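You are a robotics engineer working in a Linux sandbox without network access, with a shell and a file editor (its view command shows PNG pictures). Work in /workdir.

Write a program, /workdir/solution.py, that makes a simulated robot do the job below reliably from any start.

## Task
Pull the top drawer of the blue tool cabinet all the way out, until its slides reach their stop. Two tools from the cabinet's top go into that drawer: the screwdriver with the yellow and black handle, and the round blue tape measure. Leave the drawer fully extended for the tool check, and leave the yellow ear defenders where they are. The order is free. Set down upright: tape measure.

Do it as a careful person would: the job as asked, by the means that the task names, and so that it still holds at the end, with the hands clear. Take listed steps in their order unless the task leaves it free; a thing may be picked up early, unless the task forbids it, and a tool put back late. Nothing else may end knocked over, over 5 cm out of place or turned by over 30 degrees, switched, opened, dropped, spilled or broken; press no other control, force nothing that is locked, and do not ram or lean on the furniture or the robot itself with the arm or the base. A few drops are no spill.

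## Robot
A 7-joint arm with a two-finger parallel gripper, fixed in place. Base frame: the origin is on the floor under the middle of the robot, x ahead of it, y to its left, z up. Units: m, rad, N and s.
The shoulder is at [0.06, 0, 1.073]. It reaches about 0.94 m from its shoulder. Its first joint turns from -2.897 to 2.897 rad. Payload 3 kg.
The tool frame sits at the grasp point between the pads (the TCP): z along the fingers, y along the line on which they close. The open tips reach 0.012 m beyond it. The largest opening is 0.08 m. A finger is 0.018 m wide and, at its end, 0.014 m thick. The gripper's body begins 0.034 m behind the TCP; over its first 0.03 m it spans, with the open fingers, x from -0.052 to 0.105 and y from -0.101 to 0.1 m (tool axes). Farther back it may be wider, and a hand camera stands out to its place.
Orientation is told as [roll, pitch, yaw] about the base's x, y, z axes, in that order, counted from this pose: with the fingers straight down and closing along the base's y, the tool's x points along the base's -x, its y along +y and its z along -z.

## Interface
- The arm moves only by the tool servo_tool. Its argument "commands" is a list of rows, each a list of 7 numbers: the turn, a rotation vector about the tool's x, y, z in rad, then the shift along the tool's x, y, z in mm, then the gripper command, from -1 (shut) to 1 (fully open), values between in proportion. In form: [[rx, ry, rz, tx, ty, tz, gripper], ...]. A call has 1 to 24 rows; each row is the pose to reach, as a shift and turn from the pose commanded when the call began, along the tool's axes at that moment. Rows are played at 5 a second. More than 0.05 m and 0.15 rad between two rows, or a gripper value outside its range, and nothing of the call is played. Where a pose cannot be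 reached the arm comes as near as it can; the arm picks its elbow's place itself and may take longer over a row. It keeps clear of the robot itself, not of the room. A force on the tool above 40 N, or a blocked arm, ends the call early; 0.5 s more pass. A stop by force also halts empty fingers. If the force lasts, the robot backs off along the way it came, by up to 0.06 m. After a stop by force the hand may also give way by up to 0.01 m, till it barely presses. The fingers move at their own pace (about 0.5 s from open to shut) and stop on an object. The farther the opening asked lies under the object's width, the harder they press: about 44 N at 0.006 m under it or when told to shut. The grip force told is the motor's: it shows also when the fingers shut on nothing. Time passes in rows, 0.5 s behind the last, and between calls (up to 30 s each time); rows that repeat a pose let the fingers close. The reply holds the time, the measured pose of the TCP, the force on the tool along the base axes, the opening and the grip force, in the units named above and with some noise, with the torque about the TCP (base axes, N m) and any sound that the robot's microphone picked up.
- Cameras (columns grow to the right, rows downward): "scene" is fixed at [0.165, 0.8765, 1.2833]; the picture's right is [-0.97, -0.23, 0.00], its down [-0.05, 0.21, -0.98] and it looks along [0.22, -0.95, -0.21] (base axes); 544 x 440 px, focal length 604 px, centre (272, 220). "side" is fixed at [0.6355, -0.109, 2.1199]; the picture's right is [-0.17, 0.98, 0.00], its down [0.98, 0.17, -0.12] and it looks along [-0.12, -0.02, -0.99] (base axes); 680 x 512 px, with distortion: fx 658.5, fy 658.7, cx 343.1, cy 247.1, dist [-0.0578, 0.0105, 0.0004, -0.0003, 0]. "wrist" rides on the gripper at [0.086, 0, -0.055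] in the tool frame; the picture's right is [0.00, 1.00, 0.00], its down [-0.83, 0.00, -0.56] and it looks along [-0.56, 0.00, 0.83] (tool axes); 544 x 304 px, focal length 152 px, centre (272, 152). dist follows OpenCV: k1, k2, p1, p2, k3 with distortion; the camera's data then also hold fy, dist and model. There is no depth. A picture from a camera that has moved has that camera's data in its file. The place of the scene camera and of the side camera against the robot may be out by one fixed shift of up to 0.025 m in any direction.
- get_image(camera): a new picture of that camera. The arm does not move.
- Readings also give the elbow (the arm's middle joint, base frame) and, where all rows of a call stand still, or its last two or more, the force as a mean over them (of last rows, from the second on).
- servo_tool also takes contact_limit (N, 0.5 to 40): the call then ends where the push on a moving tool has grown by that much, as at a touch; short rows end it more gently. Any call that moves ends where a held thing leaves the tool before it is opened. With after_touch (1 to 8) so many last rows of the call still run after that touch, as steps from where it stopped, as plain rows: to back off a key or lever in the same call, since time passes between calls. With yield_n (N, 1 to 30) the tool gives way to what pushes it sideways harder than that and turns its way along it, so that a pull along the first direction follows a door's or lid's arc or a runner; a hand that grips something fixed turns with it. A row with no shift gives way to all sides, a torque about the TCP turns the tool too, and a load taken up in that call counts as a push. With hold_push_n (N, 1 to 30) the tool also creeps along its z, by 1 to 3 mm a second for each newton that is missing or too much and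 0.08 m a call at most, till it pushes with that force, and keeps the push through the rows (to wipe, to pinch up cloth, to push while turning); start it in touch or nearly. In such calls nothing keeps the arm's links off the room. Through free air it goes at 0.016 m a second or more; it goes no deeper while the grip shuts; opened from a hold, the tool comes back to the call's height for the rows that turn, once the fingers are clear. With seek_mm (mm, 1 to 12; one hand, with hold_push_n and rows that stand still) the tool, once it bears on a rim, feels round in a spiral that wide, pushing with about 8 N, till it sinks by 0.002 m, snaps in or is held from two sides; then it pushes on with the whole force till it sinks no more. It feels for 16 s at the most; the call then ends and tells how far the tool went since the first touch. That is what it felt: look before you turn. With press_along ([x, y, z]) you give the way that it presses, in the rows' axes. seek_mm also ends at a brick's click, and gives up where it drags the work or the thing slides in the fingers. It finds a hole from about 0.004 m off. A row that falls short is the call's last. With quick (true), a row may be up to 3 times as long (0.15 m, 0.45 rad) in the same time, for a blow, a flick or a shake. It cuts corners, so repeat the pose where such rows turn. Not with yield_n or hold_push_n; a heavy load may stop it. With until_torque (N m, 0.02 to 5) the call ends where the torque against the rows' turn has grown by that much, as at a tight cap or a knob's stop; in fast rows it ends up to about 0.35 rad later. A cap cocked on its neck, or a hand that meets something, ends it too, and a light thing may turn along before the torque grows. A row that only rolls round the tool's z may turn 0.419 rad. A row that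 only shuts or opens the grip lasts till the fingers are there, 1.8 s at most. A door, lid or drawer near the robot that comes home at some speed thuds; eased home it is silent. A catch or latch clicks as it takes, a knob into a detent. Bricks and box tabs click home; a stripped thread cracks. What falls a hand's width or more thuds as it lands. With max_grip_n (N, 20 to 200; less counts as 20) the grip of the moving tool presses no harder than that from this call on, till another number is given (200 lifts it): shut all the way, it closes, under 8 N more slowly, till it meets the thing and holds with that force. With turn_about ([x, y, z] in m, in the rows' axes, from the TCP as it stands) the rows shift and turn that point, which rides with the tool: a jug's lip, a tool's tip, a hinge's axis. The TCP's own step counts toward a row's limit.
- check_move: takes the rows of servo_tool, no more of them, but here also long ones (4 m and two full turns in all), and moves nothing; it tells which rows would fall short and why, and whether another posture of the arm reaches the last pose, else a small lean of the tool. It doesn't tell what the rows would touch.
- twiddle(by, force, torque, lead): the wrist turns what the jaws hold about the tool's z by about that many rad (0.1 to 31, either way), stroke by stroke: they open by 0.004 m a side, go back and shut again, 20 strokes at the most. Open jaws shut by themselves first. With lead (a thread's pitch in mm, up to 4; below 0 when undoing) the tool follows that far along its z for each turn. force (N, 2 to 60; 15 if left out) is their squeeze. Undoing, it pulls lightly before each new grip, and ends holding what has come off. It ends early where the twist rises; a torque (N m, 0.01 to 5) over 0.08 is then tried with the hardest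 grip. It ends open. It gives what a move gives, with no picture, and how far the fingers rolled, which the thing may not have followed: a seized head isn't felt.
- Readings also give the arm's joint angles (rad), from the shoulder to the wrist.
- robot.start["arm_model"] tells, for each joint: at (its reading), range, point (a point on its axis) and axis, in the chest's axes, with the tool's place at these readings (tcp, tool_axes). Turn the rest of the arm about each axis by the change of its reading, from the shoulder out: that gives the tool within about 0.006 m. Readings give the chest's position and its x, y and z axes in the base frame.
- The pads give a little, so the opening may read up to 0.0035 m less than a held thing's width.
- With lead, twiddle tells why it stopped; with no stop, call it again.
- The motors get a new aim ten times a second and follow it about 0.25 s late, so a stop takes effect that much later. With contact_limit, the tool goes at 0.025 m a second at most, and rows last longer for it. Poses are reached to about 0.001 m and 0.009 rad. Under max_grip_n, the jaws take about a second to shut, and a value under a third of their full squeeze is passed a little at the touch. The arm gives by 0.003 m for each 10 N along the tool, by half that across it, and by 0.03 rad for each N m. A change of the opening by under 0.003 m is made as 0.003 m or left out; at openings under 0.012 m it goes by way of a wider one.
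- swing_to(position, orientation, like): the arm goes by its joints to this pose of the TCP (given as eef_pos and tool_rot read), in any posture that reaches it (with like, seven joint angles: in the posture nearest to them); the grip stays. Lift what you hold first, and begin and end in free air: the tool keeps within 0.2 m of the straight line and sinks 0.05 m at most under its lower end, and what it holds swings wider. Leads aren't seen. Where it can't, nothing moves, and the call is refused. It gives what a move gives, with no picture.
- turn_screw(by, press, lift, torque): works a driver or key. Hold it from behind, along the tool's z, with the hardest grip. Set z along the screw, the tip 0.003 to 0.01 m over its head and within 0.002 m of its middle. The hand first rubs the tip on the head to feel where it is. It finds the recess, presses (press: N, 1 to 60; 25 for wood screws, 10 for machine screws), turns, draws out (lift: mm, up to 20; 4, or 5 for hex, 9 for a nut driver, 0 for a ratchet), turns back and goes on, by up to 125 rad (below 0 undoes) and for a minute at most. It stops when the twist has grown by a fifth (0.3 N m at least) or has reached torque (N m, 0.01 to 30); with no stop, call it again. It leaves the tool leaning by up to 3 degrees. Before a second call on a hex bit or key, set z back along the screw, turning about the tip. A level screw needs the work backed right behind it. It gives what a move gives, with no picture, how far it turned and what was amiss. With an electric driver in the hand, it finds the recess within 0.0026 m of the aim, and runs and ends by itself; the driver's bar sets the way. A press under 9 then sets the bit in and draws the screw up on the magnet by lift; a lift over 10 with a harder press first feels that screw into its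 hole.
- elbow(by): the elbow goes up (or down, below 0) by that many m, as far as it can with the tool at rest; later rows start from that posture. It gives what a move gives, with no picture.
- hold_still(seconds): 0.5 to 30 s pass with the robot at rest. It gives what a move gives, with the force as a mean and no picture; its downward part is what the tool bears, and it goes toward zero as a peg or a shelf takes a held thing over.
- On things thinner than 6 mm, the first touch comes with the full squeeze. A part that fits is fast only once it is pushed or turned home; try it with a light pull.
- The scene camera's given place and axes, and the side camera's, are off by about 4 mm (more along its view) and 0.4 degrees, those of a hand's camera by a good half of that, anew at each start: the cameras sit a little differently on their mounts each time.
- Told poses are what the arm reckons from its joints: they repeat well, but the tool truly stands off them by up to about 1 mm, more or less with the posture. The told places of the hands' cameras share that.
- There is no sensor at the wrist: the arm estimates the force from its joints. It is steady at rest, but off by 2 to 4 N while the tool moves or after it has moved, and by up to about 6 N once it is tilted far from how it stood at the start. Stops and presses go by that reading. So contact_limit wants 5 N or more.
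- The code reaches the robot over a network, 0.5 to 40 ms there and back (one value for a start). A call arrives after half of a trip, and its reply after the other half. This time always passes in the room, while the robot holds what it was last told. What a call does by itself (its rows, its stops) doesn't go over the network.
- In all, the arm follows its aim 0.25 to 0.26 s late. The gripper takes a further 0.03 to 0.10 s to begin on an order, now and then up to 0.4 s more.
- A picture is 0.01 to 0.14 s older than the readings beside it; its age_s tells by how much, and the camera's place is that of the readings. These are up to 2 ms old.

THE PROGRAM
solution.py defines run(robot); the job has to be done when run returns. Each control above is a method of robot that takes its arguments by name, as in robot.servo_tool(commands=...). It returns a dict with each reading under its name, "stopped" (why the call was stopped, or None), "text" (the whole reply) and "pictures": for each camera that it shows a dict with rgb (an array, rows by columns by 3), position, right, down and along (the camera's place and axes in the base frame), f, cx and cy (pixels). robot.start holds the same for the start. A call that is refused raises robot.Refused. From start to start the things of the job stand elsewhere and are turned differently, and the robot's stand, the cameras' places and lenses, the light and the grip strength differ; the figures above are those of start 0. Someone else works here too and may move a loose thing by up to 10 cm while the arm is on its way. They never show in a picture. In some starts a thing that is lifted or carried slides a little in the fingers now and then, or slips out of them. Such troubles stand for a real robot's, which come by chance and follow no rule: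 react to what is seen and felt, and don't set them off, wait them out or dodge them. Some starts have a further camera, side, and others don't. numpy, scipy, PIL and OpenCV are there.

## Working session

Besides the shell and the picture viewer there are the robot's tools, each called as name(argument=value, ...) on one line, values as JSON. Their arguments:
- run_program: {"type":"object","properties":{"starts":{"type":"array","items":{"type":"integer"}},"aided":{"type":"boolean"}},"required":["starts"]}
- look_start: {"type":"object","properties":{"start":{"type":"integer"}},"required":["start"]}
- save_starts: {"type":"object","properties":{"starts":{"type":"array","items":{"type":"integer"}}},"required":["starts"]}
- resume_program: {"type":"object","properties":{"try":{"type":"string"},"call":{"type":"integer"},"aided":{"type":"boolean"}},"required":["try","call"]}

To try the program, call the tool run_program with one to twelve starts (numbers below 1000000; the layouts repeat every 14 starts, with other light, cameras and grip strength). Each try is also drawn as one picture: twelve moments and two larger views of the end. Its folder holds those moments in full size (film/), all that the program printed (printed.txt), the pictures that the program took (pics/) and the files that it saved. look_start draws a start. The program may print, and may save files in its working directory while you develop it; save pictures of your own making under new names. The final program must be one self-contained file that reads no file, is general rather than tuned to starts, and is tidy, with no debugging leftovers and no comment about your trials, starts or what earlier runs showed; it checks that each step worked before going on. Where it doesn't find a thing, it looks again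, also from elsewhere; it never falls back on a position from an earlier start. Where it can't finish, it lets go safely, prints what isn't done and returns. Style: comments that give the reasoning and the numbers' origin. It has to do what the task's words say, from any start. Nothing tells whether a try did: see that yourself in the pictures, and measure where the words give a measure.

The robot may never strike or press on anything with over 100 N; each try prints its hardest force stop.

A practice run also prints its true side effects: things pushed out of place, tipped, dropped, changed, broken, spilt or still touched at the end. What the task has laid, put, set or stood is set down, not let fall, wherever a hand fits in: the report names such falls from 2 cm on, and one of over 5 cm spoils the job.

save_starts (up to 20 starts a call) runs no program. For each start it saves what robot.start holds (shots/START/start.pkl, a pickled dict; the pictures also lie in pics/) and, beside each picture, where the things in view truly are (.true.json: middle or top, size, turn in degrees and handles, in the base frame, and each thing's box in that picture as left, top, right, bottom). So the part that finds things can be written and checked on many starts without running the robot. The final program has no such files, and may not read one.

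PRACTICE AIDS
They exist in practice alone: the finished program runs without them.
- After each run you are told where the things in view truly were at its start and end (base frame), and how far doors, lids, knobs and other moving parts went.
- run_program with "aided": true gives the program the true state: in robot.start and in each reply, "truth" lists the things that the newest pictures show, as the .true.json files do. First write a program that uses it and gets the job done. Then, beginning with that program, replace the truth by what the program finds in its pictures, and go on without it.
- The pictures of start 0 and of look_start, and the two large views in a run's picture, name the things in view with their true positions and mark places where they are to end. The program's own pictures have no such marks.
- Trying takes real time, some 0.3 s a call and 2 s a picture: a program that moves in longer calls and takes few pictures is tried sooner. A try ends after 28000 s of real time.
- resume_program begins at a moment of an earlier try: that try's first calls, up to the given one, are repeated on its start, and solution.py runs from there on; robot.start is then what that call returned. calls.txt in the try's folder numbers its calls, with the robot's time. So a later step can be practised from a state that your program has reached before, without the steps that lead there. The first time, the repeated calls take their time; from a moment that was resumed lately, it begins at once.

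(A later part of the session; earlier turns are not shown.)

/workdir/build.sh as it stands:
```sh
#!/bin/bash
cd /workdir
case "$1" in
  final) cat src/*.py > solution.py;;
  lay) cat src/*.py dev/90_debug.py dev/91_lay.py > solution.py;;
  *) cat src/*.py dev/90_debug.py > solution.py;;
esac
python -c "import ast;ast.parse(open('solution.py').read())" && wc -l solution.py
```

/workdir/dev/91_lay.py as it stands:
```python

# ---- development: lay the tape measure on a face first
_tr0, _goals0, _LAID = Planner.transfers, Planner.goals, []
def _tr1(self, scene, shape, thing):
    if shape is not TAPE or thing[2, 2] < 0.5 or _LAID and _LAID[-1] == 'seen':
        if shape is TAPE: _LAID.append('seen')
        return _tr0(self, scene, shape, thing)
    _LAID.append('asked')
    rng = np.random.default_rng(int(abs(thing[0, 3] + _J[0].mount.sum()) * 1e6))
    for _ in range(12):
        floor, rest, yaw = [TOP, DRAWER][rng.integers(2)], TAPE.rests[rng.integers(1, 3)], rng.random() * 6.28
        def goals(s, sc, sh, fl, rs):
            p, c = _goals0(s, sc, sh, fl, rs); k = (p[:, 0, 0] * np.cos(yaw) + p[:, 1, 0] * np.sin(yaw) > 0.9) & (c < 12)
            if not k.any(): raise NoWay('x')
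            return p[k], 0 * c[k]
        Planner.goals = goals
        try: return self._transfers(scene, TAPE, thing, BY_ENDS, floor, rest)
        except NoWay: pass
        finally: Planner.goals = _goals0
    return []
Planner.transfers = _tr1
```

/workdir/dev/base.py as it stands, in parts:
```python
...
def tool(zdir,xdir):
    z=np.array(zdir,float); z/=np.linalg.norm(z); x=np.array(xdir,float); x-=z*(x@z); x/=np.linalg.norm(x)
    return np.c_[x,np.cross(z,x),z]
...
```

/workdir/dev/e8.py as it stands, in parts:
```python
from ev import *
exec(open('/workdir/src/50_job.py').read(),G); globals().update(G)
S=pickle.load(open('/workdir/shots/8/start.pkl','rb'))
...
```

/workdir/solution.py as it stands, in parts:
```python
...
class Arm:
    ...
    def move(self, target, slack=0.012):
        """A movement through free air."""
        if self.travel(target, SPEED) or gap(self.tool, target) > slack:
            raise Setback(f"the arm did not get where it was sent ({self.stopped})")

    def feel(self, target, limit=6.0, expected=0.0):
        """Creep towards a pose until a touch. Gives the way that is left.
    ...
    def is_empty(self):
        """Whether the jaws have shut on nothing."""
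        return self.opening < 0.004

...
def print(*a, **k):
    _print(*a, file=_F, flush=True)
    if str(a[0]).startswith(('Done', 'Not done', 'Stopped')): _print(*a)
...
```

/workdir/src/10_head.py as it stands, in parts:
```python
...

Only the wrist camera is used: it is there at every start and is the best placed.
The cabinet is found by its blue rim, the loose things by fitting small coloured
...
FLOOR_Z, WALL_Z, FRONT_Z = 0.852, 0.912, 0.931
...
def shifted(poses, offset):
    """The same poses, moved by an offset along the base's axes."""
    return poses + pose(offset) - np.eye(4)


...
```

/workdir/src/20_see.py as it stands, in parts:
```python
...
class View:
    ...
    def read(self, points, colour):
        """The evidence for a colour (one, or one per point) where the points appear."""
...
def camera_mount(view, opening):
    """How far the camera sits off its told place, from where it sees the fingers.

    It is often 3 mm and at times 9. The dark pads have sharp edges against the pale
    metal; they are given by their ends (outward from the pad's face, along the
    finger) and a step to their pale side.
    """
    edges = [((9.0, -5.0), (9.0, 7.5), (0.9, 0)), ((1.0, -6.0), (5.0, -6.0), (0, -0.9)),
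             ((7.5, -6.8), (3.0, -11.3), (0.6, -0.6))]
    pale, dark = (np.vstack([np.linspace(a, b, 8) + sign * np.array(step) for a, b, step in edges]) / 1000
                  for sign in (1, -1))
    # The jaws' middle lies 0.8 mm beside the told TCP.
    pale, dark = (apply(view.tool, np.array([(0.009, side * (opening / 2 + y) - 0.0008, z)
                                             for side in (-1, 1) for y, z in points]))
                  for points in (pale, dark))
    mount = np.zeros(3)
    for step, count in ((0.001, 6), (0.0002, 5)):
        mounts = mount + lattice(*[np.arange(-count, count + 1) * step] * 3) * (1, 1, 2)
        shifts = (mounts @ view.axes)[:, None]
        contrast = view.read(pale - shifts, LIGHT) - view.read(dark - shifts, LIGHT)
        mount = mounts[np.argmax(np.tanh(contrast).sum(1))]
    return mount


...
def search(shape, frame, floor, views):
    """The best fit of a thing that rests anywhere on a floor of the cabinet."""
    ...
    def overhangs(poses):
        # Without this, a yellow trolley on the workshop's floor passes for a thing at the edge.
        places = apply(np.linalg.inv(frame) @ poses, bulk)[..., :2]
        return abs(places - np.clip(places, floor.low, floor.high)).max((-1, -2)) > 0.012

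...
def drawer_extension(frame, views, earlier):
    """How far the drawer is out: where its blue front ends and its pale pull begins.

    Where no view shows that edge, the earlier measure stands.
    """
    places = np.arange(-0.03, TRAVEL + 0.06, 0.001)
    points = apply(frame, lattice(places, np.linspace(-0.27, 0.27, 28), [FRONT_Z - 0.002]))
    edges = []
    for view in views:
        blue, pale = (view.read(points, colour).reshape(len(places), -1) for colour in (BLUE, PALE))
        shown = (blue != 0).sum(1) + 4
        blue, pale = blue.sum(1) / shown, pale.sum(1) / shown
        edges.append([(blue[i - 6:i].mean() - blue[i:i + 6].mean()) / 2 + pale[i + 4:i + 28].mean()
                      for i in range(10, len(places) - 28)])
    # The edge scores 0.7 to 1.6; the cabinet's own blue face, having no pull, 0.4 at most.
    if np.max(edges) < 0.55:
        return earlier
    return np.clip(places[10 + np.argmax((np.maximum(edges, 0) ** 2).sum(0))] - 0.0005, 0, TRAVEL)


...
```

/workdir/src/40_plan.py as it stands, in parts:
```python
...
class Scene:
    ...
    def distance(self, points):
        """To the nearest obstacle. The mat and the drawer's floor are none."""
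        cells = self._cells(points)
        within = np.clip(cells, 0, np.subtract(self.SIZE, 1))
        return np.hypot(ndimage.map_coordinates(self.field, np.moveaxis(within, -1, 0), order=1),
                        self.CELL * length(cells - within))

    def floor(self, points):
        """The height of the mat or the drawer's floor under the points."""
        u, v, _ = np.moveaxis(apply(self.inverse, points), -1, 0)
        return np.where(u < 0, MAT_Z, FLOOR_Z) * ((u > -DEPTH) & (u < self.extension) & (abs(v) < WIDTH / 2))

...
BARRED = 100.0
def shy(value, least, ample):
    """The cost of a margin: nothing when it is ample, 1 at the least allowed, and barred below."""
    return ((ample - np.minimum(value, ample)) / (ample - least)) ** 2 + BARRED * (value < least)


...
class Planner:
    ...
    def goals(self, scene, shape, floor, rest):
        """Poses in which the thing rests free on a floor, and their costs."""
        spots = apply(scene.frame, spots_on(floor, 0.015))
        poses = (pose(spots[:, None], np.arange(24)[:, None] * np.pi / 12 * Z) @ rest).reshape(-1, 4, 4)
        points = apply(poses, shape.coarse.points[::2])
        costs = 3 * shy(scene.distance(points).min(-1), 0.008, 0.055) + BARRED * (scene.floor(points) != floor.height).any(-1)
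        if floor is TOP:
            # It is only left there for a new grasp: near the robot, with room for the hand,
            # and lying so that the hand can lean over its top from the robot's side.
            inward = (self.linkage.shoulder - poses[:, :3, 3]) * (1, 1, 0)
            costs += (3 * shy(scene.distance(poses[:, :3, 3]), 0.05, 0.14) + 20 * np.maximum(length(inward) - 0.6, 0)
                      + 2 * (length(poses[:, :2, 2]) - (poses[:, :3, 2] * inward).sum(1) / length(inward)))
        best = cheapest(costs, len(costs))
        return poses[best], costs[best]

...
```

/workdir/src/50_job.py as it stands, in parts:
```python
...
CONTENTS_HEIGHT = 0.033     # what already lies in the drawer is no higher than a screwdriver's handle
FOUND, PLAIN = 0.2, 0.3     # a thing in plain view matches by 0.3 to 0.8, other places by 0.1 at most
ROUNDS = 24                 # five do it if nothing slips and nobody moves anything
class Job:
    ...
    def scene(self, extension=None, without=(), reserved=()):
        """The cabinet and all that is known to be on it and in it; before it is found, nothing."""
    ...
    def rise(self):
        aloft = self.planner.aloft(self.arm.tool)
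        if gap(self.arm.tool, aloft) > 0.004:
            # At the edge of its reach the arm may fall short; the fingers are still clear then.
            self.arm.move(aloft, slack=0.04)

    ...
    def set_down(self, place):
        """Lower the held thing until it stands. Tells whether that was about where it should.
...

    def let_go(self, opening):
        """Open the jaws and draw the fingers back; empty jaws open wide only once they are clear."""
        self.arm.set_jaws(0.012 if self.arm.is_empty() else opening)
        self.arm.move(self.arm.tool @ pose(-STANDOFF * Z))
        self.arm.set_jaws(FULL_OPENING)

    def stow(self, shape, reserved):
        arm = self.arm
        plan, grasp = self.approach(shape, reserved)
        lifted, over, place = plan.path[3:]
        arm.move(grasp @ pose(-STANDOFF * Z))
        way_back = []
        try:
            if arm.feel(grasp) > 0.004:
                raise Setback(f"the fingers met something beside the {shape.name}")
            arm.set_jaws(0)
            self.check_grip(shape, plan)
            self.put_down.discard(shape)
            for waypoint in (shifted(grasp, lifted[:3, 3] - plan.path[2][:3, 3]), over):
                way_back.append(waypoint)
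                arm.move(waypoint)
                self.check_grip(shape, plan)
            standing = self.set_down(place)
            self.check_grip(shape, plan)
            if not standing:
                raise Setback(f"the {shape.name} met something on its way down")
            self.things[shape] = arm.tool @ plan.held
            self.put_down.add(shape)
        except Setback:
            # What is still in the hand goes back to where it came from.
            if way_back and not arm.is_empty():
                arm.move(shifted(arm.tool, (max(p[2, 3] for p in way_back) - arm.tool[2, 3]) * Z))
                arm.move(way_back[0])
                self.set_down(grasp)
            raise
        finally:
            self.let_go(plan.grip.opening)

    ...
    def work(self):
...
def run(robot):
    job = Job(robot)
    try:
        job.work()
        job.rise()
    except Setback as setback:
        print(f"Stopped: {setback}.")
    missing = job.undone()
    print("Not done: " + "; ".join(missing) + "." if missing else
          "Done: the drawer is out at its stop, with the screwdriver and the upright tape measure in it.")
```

```bash
cd /workdir && cp -r src src_before_tidy && python - <<'EOF'
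import re
def sub(path, old, new):
    s = open(path).read()
    assert s.count(old) == 1, (path, old, s.count(old))
    open(path, 'w').write(s.replace(old, new))

sub('src/10_head.py', "Only the wrist camera is used: it is there at every start and is the best placed.",
    "Only the wrist camera is used: it can be taken anywhere, and its place is best known.")
sub('src/20_see.py', """    It is often 3 mm and at times 9. The dark pads have sharp edges against the pale
    metal; they are given by their ends (outward from the pad's face, along the
    finger) and a step to their pale side.""",
"""    The told place is only good to some millimetres, which would go into every grasp.
    The dark pads have sharp edges against the pale metal; these are given in mm by
    their ends (outward from the pad's face, along the finger) and a step to their pale side.""")
sub('src/20_see.py', "        # Without this, a yellow trolley on the workshop's floor passes for a thing at the edge.",
    "        # Something coloured on the workshop's floor, seen past the rim, must not pass for a tool at the edge.")
sub('src/20_see.py', "    # The edge scores 0.7 to 1.6; the cabinet's own blue face, having no pull, 0.4 at most.",
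    "    # The blue edge and the pale pull add up to 1 each. A missing pull counts against, which\n"
    "    # keeps the edge of the cabinet's own blue face under a half.")
sub('src/50_job.py', "FOUND, PLAIN = 0.2, 0.3     # a thing in plain view matches by 0.3 to 0.8, other places by 0.1 at most",
    "FOUND, PLAIN = 0.2, 0.3     # matches: 60 and 65 % of a thing's pixels agree; on bare mat, under half do")
sub('src/40_plan.py', """        costs = 3 * shy(scene.distance(points).min(-1), 0.008, 0.055) + BARRED * (scene.floor(points) != floor.height).any(-1)
""", """        costs = 3 * shy(scene.distance(points).min(-1), 0.008, 0.055)
        costs += BARRED * (scene.floor(points) != floor.height).any(-1)
""")
sub('src/50_job.py', """    def let_go(self, opening):""", """    def put_back(self, grasp, way):
        \"\"\"Take the held thing back the way it came; failing that, straight down until it rests.\"\"\"
        arm = self.arm
        try:
            arm.move(shifted(arm.tool, (max(waypoint[2, 3] for waypoint in way) - arm.tool[2, 3]) * Z))
            arm.move(way[0])
            self.set_down(grasp)
        except Setback:
            arm.feel(shifted(arm.tool, (FLOOR_Z - arm.tool[2, 3]) * Z))

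    def let_go(self, opening):""")
sub('src/50_job.py', """    def stow(self, shape, reserved):
        arm = self.arm
""", """    def stow(self, shape, reserved):
        \"\"\"Take a tool, carry it and set it down. The jaws' opening tells at each stage whether it is still held.\"\"\"
        arm = self.arm
""")
sub('src/50_job.py', """        way_back = []
""", """        way = []
""")
sub('src/50_job.py', "                way_back.append(waypoint)", "                way.append(waypoint)")
sub('src/50_job.py', """            # What is still in the hand goes back to where it came from.
            if way_back and not arm.is_empty():
                arm.move(shifted(arm.tool, (max(p[2, 3] for p in way_back) - arm.tool[2, 3]) * Z))
                arm.move(way_back[0])
                self.set_down(grasp)
            raise
""", """            if way and not arm.is_empty():
                self.put_back(grasp, way)
            raise
""")
sub('src/50_job.py', """    try:
        job.work()
        job.rise()
    except Setback as setback:
        print(f"Stopped: {setback}.")
""", """    # However the work ends, the hand is empty by then and is taken up out of the way.
    for step in (job.work, job.rise):
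        try:
            step()
        except Setback as setback:
            print(f"Stopped: {setback}.")
""")
EOF
./build.sh final; awk 'length>120{print FILENAME": "FNR": "length}' solution.py
python - <<'EOF'
import ast,re,collections
src=open('/workdir/solution.py').read()
t=ast.parse(src)
defs=set()
for n in ast.walk(t):
    if isinstance(n,(ast.FunctionDef,ast.ClassDef)): defs.add(n.name)
    if isinstance(n,ast.Name) and isinstance(n.ctx,ast.Store): defs.add(n.id)
    if isinstance(n,ast.Attribute) and isinstance(n.ctx,ast.Store): defs.add(n.attr)
    if isinstance(n,(ast.Import,ast.ImportFrom)):
        for a in n.names: defs.add(a.asname or a.name)
    if isinstance(n,ast.arg): defs.add(n.arg)
loads=collections.Counter()
for n in ast.walk(t):
    if isinstance(n,ast.Name) and isinstance(n.ctx,ast.Load): loads[n.id]+=1
    if isinstance(n,ast.Attribute) and isinstance(n.ctx,ast.Load): loads[n.attr]+=1
print('unused:',[d for d in defs if not loads[d]])
print([l for l in src.splitlines() if re.search(r'\b(start|starts|trial|run|runs|try|tries|layout|earlier)\b',l) and ('#' in l or '"""' in l)])
EOF
grep -n "open(\|pickle\|truth" solution.py
```

```text
1323 solution.py
unused: ['_', '__init__', 'run']
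['    """The shift and the turn, along the base\'s axes, that lead from start to end."""', '        """Swing to the start of the first plan that the robot, too, finds it can follow."""']
```

run_program(starts=[2002,2003,2004,2005,2006,2007,2008,2009,2010,2011,2012,2013])

```text
start 2002: the program ran to its end; ended at 214 s after 113 calls; force stops 0; side effects: none; picture: runs/024_start2002/film.png
truly, at the start (base frame, m): top tool cabinet drawer middle [0.722, -0.227, 0.872], slid to 0.0 (shut 0.0, open 0.375); flat screwdriver middle [0.785, -0.404, 0.975], turned -29.0 degrees; tape measure middle [0.645, -0.444, 0.993], turned 46.0 degrees
truly, at the end (base frame, m): top tool cabinet drawer middle [0.457, 0.038, 0.872], slid to 0.375 (shut 0.0, open 0.375); flat screwdriver middle [0.651, 0.101, 0.867], turned -45.0 degrees; top tool cabinet drawer inside top [0.52, -0.025, 0.852], turned -135.0 degrees; tape measure middle [0.631, -0.028, 0.886], turned 135.0 degrees; ear defenders middle [0.946, -0.239, 1.001], turned -25.0 degrees; cross screwdriver middle [0.492, -0.138, 0.867], turned 45.0 degrees
truly, parts that move: top tool cabinet drawer slides from 0 (shut) to 375 (open) mm: 0 at the start, 0 to 375 on the way, 375 at the end; second tool cabinet drawer slides from 0 (shut) to 375 (open) mm: 0 at the start, 0 to 0 on the way, 0 at the end; third tool cabinet drawer slides from 0 (shut) to 375 (open) mm: 0 at the start, 0 to 0 on the way, 0 at the end; fourth tool cabinet drawer slides from 0 (shut) to 375 (open) mm: 0 at the start, 0 to 0 on the way, 0 at the end
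Done: the drawer is out at its stop, with the screwdriver and the upright tape measure in it.

start 2003: the program ran to its end; ended at 223 s after 113 calls; force stops 0; side effects: none; picture: runs/024_start2003/film.png
truly, at the start (base frame, m): top tool cabinet drawer middle [0.671, 0.4, 0.872], slid to 0.0 (shut 0.0, open 0.375); flat screwdriver middle [0.73, 0.146, 0.975], turned 46.0 degrees; tape measure middle [0.803, 0.297, 0.993], turned 4.0 degrees
truly, at the end (base frame, m): top tool cabinet drawer middle [0.297, 0.4, 0.872], slid to 0.3739 (shut 0.0, open 0.375); flat screwdriver middle [0.345, 0.549, 0.867], turned 179.0 degrees; top tool cabinet drawer inside top [0.387, 0.4, 0.852], turned -90.0 degrees; tape measure middle [0.256, 0.445, 0.886], turned -150.0 degrees; ear defenders middle [0.714, 0.55, 1.001], turned 20.0 degrees
truly, parts that move: top tool cabinet drawer slides from 0 (shut) to 375 (open) mm: 0 at the start, 0 to 375 on the way, 373.9 at the end; second tool cabinet drawer slides from 0 (shut) to 375 (open) mm: 0 at the start, 0 to 0 on the way, 0 at the end; third tool cabinet drawer slides from 0 (shut) to 375 (open) mm: 0 at the start, 0 to 0 on the way, 0 at the end; fourth tool cabinet drawer slides from 0 (shut) to 375 (open) mm: 0 at the start, 0 to 0 on the way, 0 at the end
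Done: the drawer is out at its stop, with the screwdriver and the upright tape measure in it.

start 2004: the program ran to its end; ended at 260 s after 138 calls; force stops 0; side effects: none; picture: runs/024_start2004/film.png
truly, at the start (base frame, m): top tool cabinet drawer middle [0.722, -0.227, 0.872], slid to 0.0 (shut 0.0, open 0.375); flat screwdriver middle [0.704, -0.466, 0.975], turned 61.0 degrees; tape measure middle [0.678, -0.179, 0.993], turned -28.0 degrees
truly, at the end (base frame, m): top tool cabinet drawer middle [0.457, 0.038, 0.872], slid to 0.375 (shut 0.0, open 0.375); flat screwdriver middle [0.611, 0.102, 0.864], turned 146.0 degrees; top tool cabinet drawer inside top [0.52, -0.025, 0.852], turned -135.0 degrees; tape measure middle [0.48, 0.1, 0.886], turned -45.0 degrees; ear defenders middle [0.929, -0.159, 1.001], turned -25.0 degrees; cross screwdriver middle [0.492, -0.138, 0.867], turned 45.0 degrees
truly, parts that move: top tool cabinet drawer slides from 0 (shut) to 375 (open) mm: 0 at the start, 0 to 375 on the way, 375 at the end; second tool cabinet drawer slides from 0 (shut) to 375 (open) mm: 0 at the start, 0 to 0 on the way, 0 at the end; third tool cabinet drawer slides from 0 (shut) to 375 (open) mm: 0 at the start, 0 to 0 on the way, 0 at the end; fourth tool cabinet drawer slides from 0 (shut) to 375 (open) mm: 0 at the start, 0 to 0 on the way, 0 at the end
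Setback: the fingers met something beside the screwdriver; looking again.
Done: the drawer is out at its stop, with the screwdriver and the upright tape measure in it.

start 2005: the program ran to its end; ended at 212 s after 113 calls; force stops 0; side effects: none; picture: runs/024_start2005/film.png
truly, at the start (base frame, m): top tool cabinet drawer middle [0.722, 0.268, 0.872], slid to 0.0 (shut 0.0, open 0.375); flat screwdriver middle [0.822, 0.023, 0.975], turned -133.0 degrees; tape measure middle [0.624, 0.17, 0.993], turned -129.0 degrees
truly, at the end (base frame, m): top tool cabinet drawer middle [0.457, 0.533, 0.872], slid to 0.375 (shut 0.0, open 0.375); flat screwdriver middle [0.582, 0.529, 0.867], turned -60.0 degrees; top tool cabinet drawer inside top [0.52, 0.47, 0.852], turned -135.0 degrees; tape measure middle [0.425, 0.581, 0.886], turned -45.0 degrees; ear defenders middle [1.0, 0.203, 1.001], turned -25.0 degrees
truly, parts that move: top tool cabinet drawer slides from 0 (shut) to 375 (open) mm: 0 at the start, 0 to 375 on the way, 375 at the end; second tool cabinet drawer slides from 0 (shut) to 375 (open) mm: 0 at the start, 0 to 0 on the way, 0 at the end; third tool cabinet drawer slides from 0 (shut) to 375 (open) mm: 0 at the start, 0 to 0 on the way, 0 at the end; fourth tool cabinet drawer slides from 0 (shut) to 375 (open) mm: 0 at the start, 0 to 0 on the way, 0 at the end
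Done: the drawer is out at its stop, with the screwdriver and the upright tape measure in it.

start 2006: the program ran to its end; ended at 219 s after 113 calls; force stops 0; side effects: none; picture: runs/024_start2006/film.png
truly, at the start (base frame, m): top tool cabinet drawer middle [0.621, 0.4, 0.872], slid to 0.0 (shut 0.0, open 0.375); flat screwdriver middle [0.581, 0.249, 0.975], turned 119.0 degrees; tape measure middle [0.809, 0.195, 0.993], turned 147.0 degrees
truly, at the end (base frame, m): top tool cabinet drawer middle [0.246, 0.4, 0.872], slid to 0.375 (shut 0.0, open 0.375); flat screwdriver middle [0.325, 0.518, 0.867], turned -180.0 degrees; top tool cabinet drawer inside top [0.336, 0.4, 0.852], turned -90.0 degrees; tape measure middle [0.203, 0.594, 0.886], turned 178.0 degrees; ear defenders middle [0.788, 0.55, 1.001], turned 20.0 degrees
truly, parts that move: top tool cabinet drawer slides from 0 (shut) to 375 (open) mm: 0 at the start, 0 to 375 on the way, 375 at the end; second tool cabinet drawer slides from 0 (shut) to 375 (open) mm: 0 at the start, 0 to 0 on the way, 0 at the end; third tool cabinet drawer slides from 0 (shut) to 375 (open) mm: 0 at the start, 0 to 0 on the way, 0 at the end; fourth tool cabinet drawer slides from 0 (shut) to 375 (open) mm: 0 at the start, 0 to 0 on the way, 0 at the end
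Done: the drawer is out at its stop, with the screwdriver and the upright tape measure in it.

start 2007: the program ran to its end; ended at 221 s after 115 calls; force stops 0; side effects: none; picture: runs/024_start2007/film.png
truly, at the start (base frame, m): top tool cabinet drawer middle [0.671, 0.3, 0.872], slid to 0.0 (shut 0.0, open 0.375); flat screwdriver middle [0.777, 0.054, 0.975], turned 27.0 degrees; tape measure middle [0.605, 0.228, 0.993], turned -72.0 degrees
truly, at the end (base frame, m): top tool cabinet drawer middle [0.296, 0.3, 0.872], slid to 0.375 (shut 0.0, open 0.375); flat screwdriver middle [0.346, 0.468, 0.867], turned -180.0 degrees; top tool cabinet drawer inside top [0.386, 0.3, 0.852], turned -90.0 degrees; tape measure middle [0.271, 0.349, 0.886], turned 0.0 degrees; cross screwdriver middle [0.452, 0.2, 0.867], turned 90.0 degrees
truly, parts that move: top tool cabinet drawer slides from 0 (shut) to 375 (open) mm: 0 at the start, 0 to 375 on the way, 375 at the end; second tool cabinet drawer slides from 0 (shut) to 375 (open) mm: 0 at the start, 0 to 0 on the way, 0 at the end; third tool cabinet drawer slides from 0 (shut) to 375 (open) mm: 0 at the start, 0 to 0 on the way, 0 at the end; fourth tool cabinet drawer slides from 0 (shut) to 375 (open) mm: 0 at the start, 0 to 0 on the way, 0 at the end
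Done: the drawer is out at its stop, with the screwdriver and the upright tape measure in it.

start 2008: the program ran to its end; ended at 213 s after 113 calls; force stops 0; side effects: none; picture: runs/024_start2008/film.png
truly, at the start (base frame, m): top tool cabinet drawer middle [0.521, 0.5, 0.872], slid to 0.0 (shut 0.0, open 0.375); flat screwdriver middle [0.641, 0.431, 0.975], turned 24.0 degrees; tape measure middle [0.502, 0.575, 0.993], turned -142.0 degrees
truly, at the end (base frame, m): top tool cabinet drawer middle [0.146, 0.5, 0.872], slid to 0.3748 (shut 0.0, open 0.375); flat screwdriver middle [0.197, 0.652, 0.867], turned 120.0 degrees; top tool cabinet drawer inside top [0.236, 0.5, 0.852], turned -90.0 degrees; tape measure middle [0.256, 0.736, 0.886], turned -90.0 degrees; ear defenders middle [0.729, 0.65, 1.001], turned 20.0 degrees
truly, parts that move: top tool cabinet drawer slides from 0 (shut) to 375 (open) mm: 0 at the start, 0 to 375 on the way, 374.8 at the end; second tool cabinet drawer slides from 0 (shut) to 375 (open) mm: 0 at the start, 0 to 0 on the way, 0 at the end; third tool cabinet drawer slides from 0 (shut) to 375 (open) mm: 0 at the start, 0 to 0 on the way, 0 at the end; fourth tool cabinet drawer slides from 0 (shut) to 375 (open) mm: 0 at the start, 0 to 0 on the way, 0 at the end
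Done: the drawer is out at its stop, with the screwdriver and the upright tape measure in it.

start 2009: the program ran to its end; ended at 252 s after 131 calls; force stops 0; side effects: none; picture: runs/024_start2009/film.png
truly, at the start (base frame, m): top tool cabinet drawer middle [0.671, 0.35, 0.872], slid to 0.0 (shut 0.0, open 0.375); flat screwdriver middle [0.85, 0.174, 0.975], turned -2.0 degrees; tape measure middle [0.699, 0.269, 0.993], turned 101.0 degrees
truly, at the end (base frame, m): top tool cabinet drawer middle [0.296, 0.35, 0.872], slid to 0.375 (shut 0.0, open 0.375); flat screwdriver middle [0.358, 0.487, 0.864], turned -79.0 degrees; top tool cabinet drawer inside top [0.386, 0.35, 0.852], turned -90.0 degrees; tape measure middle [0.467, 0.396, 0.886], turned 0.0 degrees; ear defenders middle [0.801, 0.5, 1.001], turned 20.0 degrees
truly, parts that move: top tool cabinet drawer slides from 0 (shut) to 375 (open) mm: 0 at the start, 0 to 375 on the way, 375 at the end; second tool cabinet drawer slides from 0 (shut) to 375 (open) mm: 0 at the start, 0 to 0 on the way, 0 at the end; third tool cabinet drawer slides from 0 (shut) to 375 (open) mm: 0 at the start, 0 to 0 on the way, 0 at the end; fourth tool cabinet drawer slides from 0 (shut) to 375 (open) mm: 0 at the start, 0 to 0 on the way, 0 at the end
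Setback: the screwdriver is no longer where it was; looking again.
Done: the drawer is out at its stop, with the screwdriver and the upright tape measure in it.

start 2010: the program ran to its end; ended at 216 s after 113 calls; force stops 0; side effects: none; picture: runs/024_start2010/film.png
truly, at the start (base frame, m): top tool cabinet drawer middle [0.671, 0.35, 0.872], slid to 0.0 (shut 0.0, open 0.375); flat screwdriver middle [0.574, 0.16, 0.975], turned 90.0 degrees; tape measure middle [0.681, 0.178, 0.993], turned -147.0 degrees; ear defenders middle [0.724, 0.5, 1.001], turned 20.0 degrees
truly, at the end (base frame, m): top tool cabinet drawer middle [0.296, 0.35, 0.872], slid to 0.375 (shut 0.0, open 0.375); flat screwdriver middle [0.347, 0.523, 0.867], turned -178.0 degrees; top tool cabinet drawer inside top [0.386, 0.35, 0.852], turned -90.0 degrees; tape measure middle [0.255, 0.397, 0.886], turned -180.0 degrees; ear defenders middle [0.724, 0.5, 1.001], turned 20.0 degrees
truly, parts that move: top tool cabinet drawer slides from 0 (shut) to 375 (open) mm: 0 at the start, 0 to 375 on the way, 375 at the end; second tool cabinet drawer slides from 0 (shut) to 375 (open) mm: 0 at the start, 0 to 0 on the way, 0 at the end; third tool cabinet drawer slides from 0 (shut) to 375 (open) mm: 0 at the start, 0 to 0 on the way, 0 at the end; fourth tool cabinet drawer slides from 0 (shut) to 375 (open) mm: 0 at the start, 0 to 0 on the way, 0 at the end
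Done: the drawer is out at its stop, with the screwdriver and the upright tape measure in it.

start 2011: the program ran to its end; ended at 222 s after 112 calls; force stops 0; side effects: none; picture: runs/024_start2011/film.png
truly, at the start (base frame, m): top tool cabinet drawer middle [0.671, 0.4, 0.872], slid to 0.0 (shut 0.0, open 0.375); flat screwdriver middle [0.65, 0.334, 0.975], turned 78.0 degrees; tape measure middle [0.851, 0.098, 0.993], turned 164.0 degrees
truly, at the end (base frame, m): top tool cabinet drawer middle [0.296, 0.4, 0.872], slid to 0.375 (shut 0.0, open 0.375); flat screwdriver middle [0.333, 0.564, 0.867], turned 165.0 degrees; top tool cabinet drawer inside top [0.386, 0.4, 0.852], turned -90.0 degrees; tape measure middle [0.255, 0.475, 0.886], turned 15.0 degrees
truly, parts that move: top tool cabinet drawer slides from 0 (shut) to 375 (open) mm: 0 at the start, 0 to 375 on the way, 375 at the end; second tool cabinet drawer slides from 0 (shut) to 375 (open) mm: 0 at the start, 0 to 0 on the way, 0 at the end; third tool cabinet drawer slides from 0 (shut) to 375 (open) mm: 0 at the start, 0 to 0 on the way, 0 at the end; fourth tool cabinet drawer slides from 0 (shut) to 375 (open) mm: 0 at the start, 0 to 0 on the way, 0 at the end
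Done: the drawer is out at its stop, with the screwdriver and the upright tape measure in it.

start 2012: the program ran to its end; ended at 220 s after 112 calls; force stops 1, the hardest at 40 N; side effects: none; picture: runs/024_start2012/film.png
truly, at the start (base frame, m): top tool cabinet drawer middle [0.671, 0.35, 0.872], slid to 0.0 (shut 0.0, open 0.375); flat screwdriver middle [0.697, 0.315, 0.975], turned 15.0 degrees; tape measure middle [0.871, 0.214, 0.993], turned 126.0 degrees
truly, at the end (base frame, m): top tool cabinet drawer middle [0.296, 0.35, 0.872], slid to 0.3749 (shut 0.0, open 0.375); flat screwdriver middle [0.388, 0.426, 0.867], turned -14.0 degrees; top tool cabinet drawer inside top [0.386, 0.35, 0.852], turned -90.0 degrees; tape measure middle [0.482, 0.471, 0.886], turned -180.0 degrees; ear defenders middle [0.724, 0.5, 1.001], turned 20.0 degrees
truly, parts that move: top tool cabinet drawer slides from 0 (shut) to 375 (open) mm: 0 at the start, 0 to 375 on the way, 374.9 at the end; second tool cabinet drawer slides from 0 (shut) to 375 (open) mm: 0 at the start, 0 to 0 on the way, 0 at the end; third tool cabinet drawer slides from 0 (shut) to 375 (open) mm: 0 at the start, 0 to 0 on the way, 0 at the end; fourth tool cabinet drawer slides from 0 (shut) to 375 (open) mm: 0 at the start, 0 to 0 on the way, 0 at the end
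Done: the drawer is out at its stop, with the screwdriver and the upright tape measure in it.

start 2013: the program ran to its end; ended at 225 s after 119 calls; force stops 0; side effects: none; picture: runs/024_start2013/film.png
truly, at the start (base frame, m): top tool cabinet drawer middle [0.722, 0.126, 0.872], slid to 0.0 (shut 0.0, open 0.375); flat screwdriver middle [0.671, 0.142, 0.975], turned -148.0 degrees; tape measure middle [0.745, -0.183, 0.993], turned 93.0 degrees
truly, at the end (base frame, m): top tool cabinet drawer middle [0.457, 0.392, 0.872], slid to 0.375 (shut 0.0, open 0.375); flat screwdriver middle [0.583, 0.407, 0.867], turned -60.0 degrees; top tool cabinet drawer inside top [0.52, 0.328, 0.852], turned -135.0 degrees; tape measure middle [0.366, 0.125, 0.886], turned 45.0 degrees; ear defenders middle [0.924, 0.136, 1.001], turned -25.0 degrees
truly, parts that move: top tool cabinet drawer slides from 0 (shut) to 375 (open) mm: 0 at the start, 0 to 375 on the way, 375 at the end; second tool cabinet drawer slides from 0 (shut) to 375 (open) mm: 0 at the start, 0 to 0 on the way, 0 at the end; third tool cabinet drawer slides from 0 (shut) to 375 (open) mm: 0 at the start, 0 to 0 on the way, 0 at the end; fourth tool cabinet drawer slides from 0 (shut) to 375 (open) mm: 0 at the start, 0 to 0 on the way, 0 at the end
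Done: the drawer is out at its stop, with the screwdriver and the upright tape measure in it.
```

```bash
cd /workdir && ls runs/024_start2012 && grep -n -i "stop\|force" runs/024_start2012/calls.txt | head -20; echo; sed -n 18,52p runs/024_start2012/calls.txt | cut -c1-220; echo; sed -n 80,112p runs/024_start2004/calls.txt | cut -c1-200
```

```text
calls.txt
film
film.png
pics
printed.txt
solution.py

18 38.1 s servo_tool
19 41.0 s servo_tool
20 42.1 s servo_tool
21 43.2 s servo_tool
22 44.4 s servo_tool
23 49.1 s servo_tool
24 54.7 s swing_to
25 55.7 s hold_still
26 55.7 s get_image
27 58.4 s swing_to
28 59.4 s hold_still
29 59.4 s get_image
30 62.8 s swing_to
31 62.8 s check_move
32 63.7 s servo_tool
33 66.5 s servo_tool
34 69.3 s servo_tool
35 71.9 s servo_tool
36 74.1 s servo_tool
37 78.7 s servo_tool
38 79.8 s servo_tool
39 80.9 s servo_tool
40 81.8 s servo_tool
41 84.9 s servo_tool
42 86.6 s swing_to
43 87.6 s hold_still
44 87.6 s get_image
45 90.2 s swing_to
46 91.2 s hold_still
47 91.2 s get_image
48 94.1 s swing_to
49 95.1 s hold_still
50 95.2 s get_image
51 98.0 s swing_to
52 99.0 s hold_still

80 154.2 s swing_to
81 155.2 s hold_still
82 155.2 s get_image
83 169.1 s swing_to
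84 169.2 s check_move
85 170.2 s servo_tool
86 171.8 s servo_tool
87 172.8 s hold_still
88 172.8 s get_image
89 173.9 s servo_tool
90 177.6 s servo_tool
91 178.8 s servo_tool
92 179.9 s servo_tool
93 180.8 s servo_tool
94 182.6 s servo_tool
95 183.7 s servo_tool
96 185.4 s servo_tool
97 189.1 s swing_to
98 190.1 s hold_still
99 190.1 s get_image
100 192.7 s swing_to
101 193.7 s hold_still
102 193.7 s get_image
103 196.6 s swing_to
104 197.6 s hold_still
105 197.6 s get_image
106 199.8 s swing_to
107 200.8 s hold_still
108 200.8 s get_image
109 215.3 s swing_to
110 215.3 s check_move
111 216.4 s servo_tool
112 217.9 s servo_tool
```

View /workdir/runs/024_start2012/film.png

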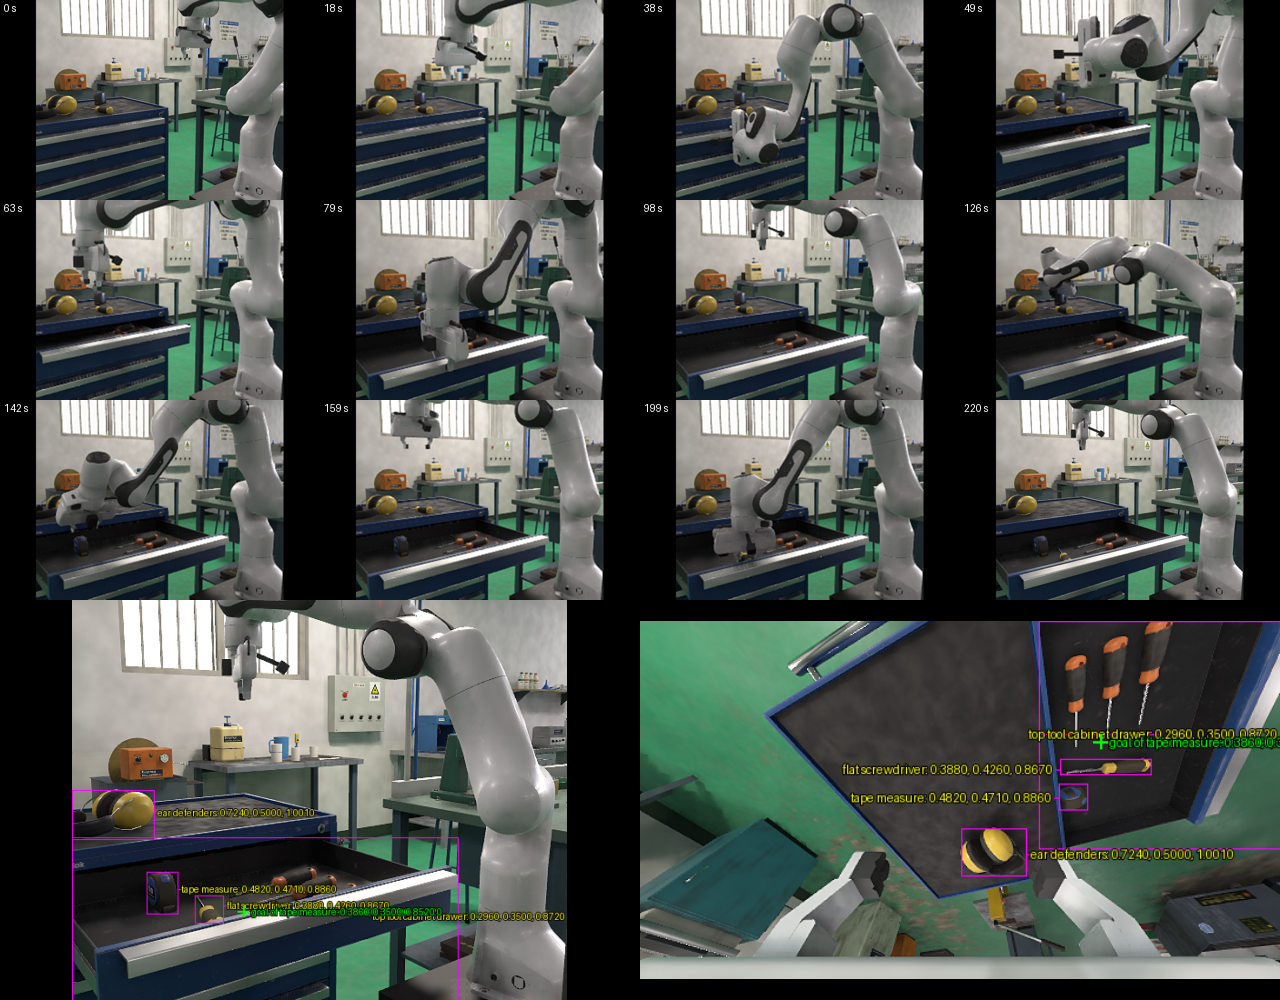

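```bash
cd /workdir && cp solution.py final_v1.py && ./build.sh
```

```text
1384 solution.py
```

run_program(starts=[2012,2004,2003])

```text
start 2012: the program ran to its end; ended at 225 s after 112 calls; force stops 0; side effects: none; picture: runs/025_start2012/film.png
truly, at the start (base frame, m): top tool cabinet drawer middle [0.671, 0.35, 0.872], slid to 0.0 (shut 0.0, open 0.375); flat screwdriver middle [0.697, 0.315, 0.975], turned 15.0 degrees; tape measure middle [0.871, 0.214, 0.993], turned 126.0 degrees
truly, at the end (base frame, m): top tool cabinet drawer middle [0.296, 0.35, 0.872], slid to 0.3749 (shut 0.0, open 0.375); flat screwdriver middle [0.388, 0.456, 0.867], turned -15.0 degrees; top tool cabinet drawer inside top [0.386, 0.35, 0.852], turned -90.0 degrees; tape measure middle [0.466, 0.501, 0.886], turned 180.0 degrees; ear defenders middle [0.724, 0.5, 1.001], turned 20.0 degrees
truly, parts that move: top tool cabinet drawer slides from 0 (shut) to 375 (open) mm: 0 at the start, 0 to 375 on the way, 374.9 at the end; second tool cabinet drawer slides from 0 (shut) to 375 (open) mm: 0 at the start, 0 to 0 on the way, 0 at the end; third tool cabinet drawer slides from 0 (shut) to 375 (open) mm: 0 at the start, 0 to 0 on the way, 0 at the end; fourth tool cabinet drawer slides from 0 (shut) to 375 (open) mm: 0 at the start, 0 to 0 on the way, 0 at the end
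Done: the drawer is out at its stop, with the screwdriver and the upright tape measure in it.

start 2004: the program ran to its end; ended at 262 s after 137 calls; force stops 0; side effects: none; picture: runs/025_start2004/film.png
truly, at the start (base frame, m): top tool cabinet drawer middle [0.722, -0.227, 0.872], slid to 0.0 (shut 0.0, open 0.375); flat screwdriver middle [0.704, -0.466, 0.975], turned 61.0 degrees; tape measure middle [0.678, -0.179, 0.993], turned -28.0 degrees
truly, at the end (base frame, m): top tool cabinet drawer middle [0.457, 0.038, 0.872], slid to 0.375 (shut 0.0, open 0.375); flat screwdriver middle [0.607, 0.144, 0.867], turned 103.0 degrees; top tool cabinet drawer inside top [0.52, -0.025, 0.852], turned -135.0 degrees; tape measure middle [0.46, 0.099, 0.886], turned -60.0 degrees; ear defenders middle [0.929, -0.159, 1.001], turned -25.0 degrees; cross screwdriver middle [0.492, -0.138, 0.867], turned 45.0 degrees
truly, parts that move: top tool cabinet drawer slides from 0 (shut) to 375 (open) mm: 0 at the start, 0 to 375 on the way, 375 at the end; second tool cabinet drawer slides from 0 (shut) to 375 (open) mm: 0 at the start, 0 to 0 on the way, 0 at the end; third tool cabinet drawer slides from 0 (shut) to 375 (open) mm: 0 at the start, 0 to 0 on the way, 0 at the end; fourth tool cabinet drawer slides from 0 (shut) to 375 (open) mm: 0 at the start, 0 to 0 on the way, 0 at the end
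Done: the drawer is out at its stop, with the screwdriver and the upright tape measure in it.

start 2003: the program ran to its end; ended at 343 s after 175 calls; force stops 0; side effects: none; picture: runs/025_start2003/film.png
truly, at the start (base frame, m): top tool cabinet drawer middle [0.671, 0.4, 0.872], slid to 0.0 (shut 0.0, open 0.375); flat screwdriver middle [0.73, 0.146, 0.975], turned 46.0 degrees; tape measure middle [0.803, 0.297, 0.993], turned 4.0 degrees
truly, at the end (base frame, m): top tool cabinet drawer middle [0.296, 0.4, 0.872], slid to 0.3747 (shut 0.0, open 0.375); flat screwdriver middle [0.332, 0.58, 0.867], turned 164.0 degrees; top tool cabinet drawer inside top [0.386, 0.4, 0.852], turned -90.0 degrees; tape measure middle [0.256, 0.52, 0.886], turned 15.0 degrees; ear defenders middle [0.714, 0.55, 1.001], turned 20.0 degrees
truly, parts that move: top tool cabinet drawer slides from 0 (shut) to 375 (open) mm: 0 at the start, 0 to 375 on the way, 374.7 at the end; second tool cabinet drawer slides from 0 (shut) to 375 (open) mm: 0 at the start, 0 to 0 on the way, 0 at the end; third tool cabinet drawer slides from 0 (shut) to 375 (open) mm: 0 at the start, 0 to 0 on the way, 0 at the end; fourth tool cabinet drawer slides from 0 (shut) to 375 (open) mm: 0 at the start, 0 to 0 on the way, 0 at the end
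Done: the drawer is out at its stop, with the screwdriver and the upright tape measure in it.
```

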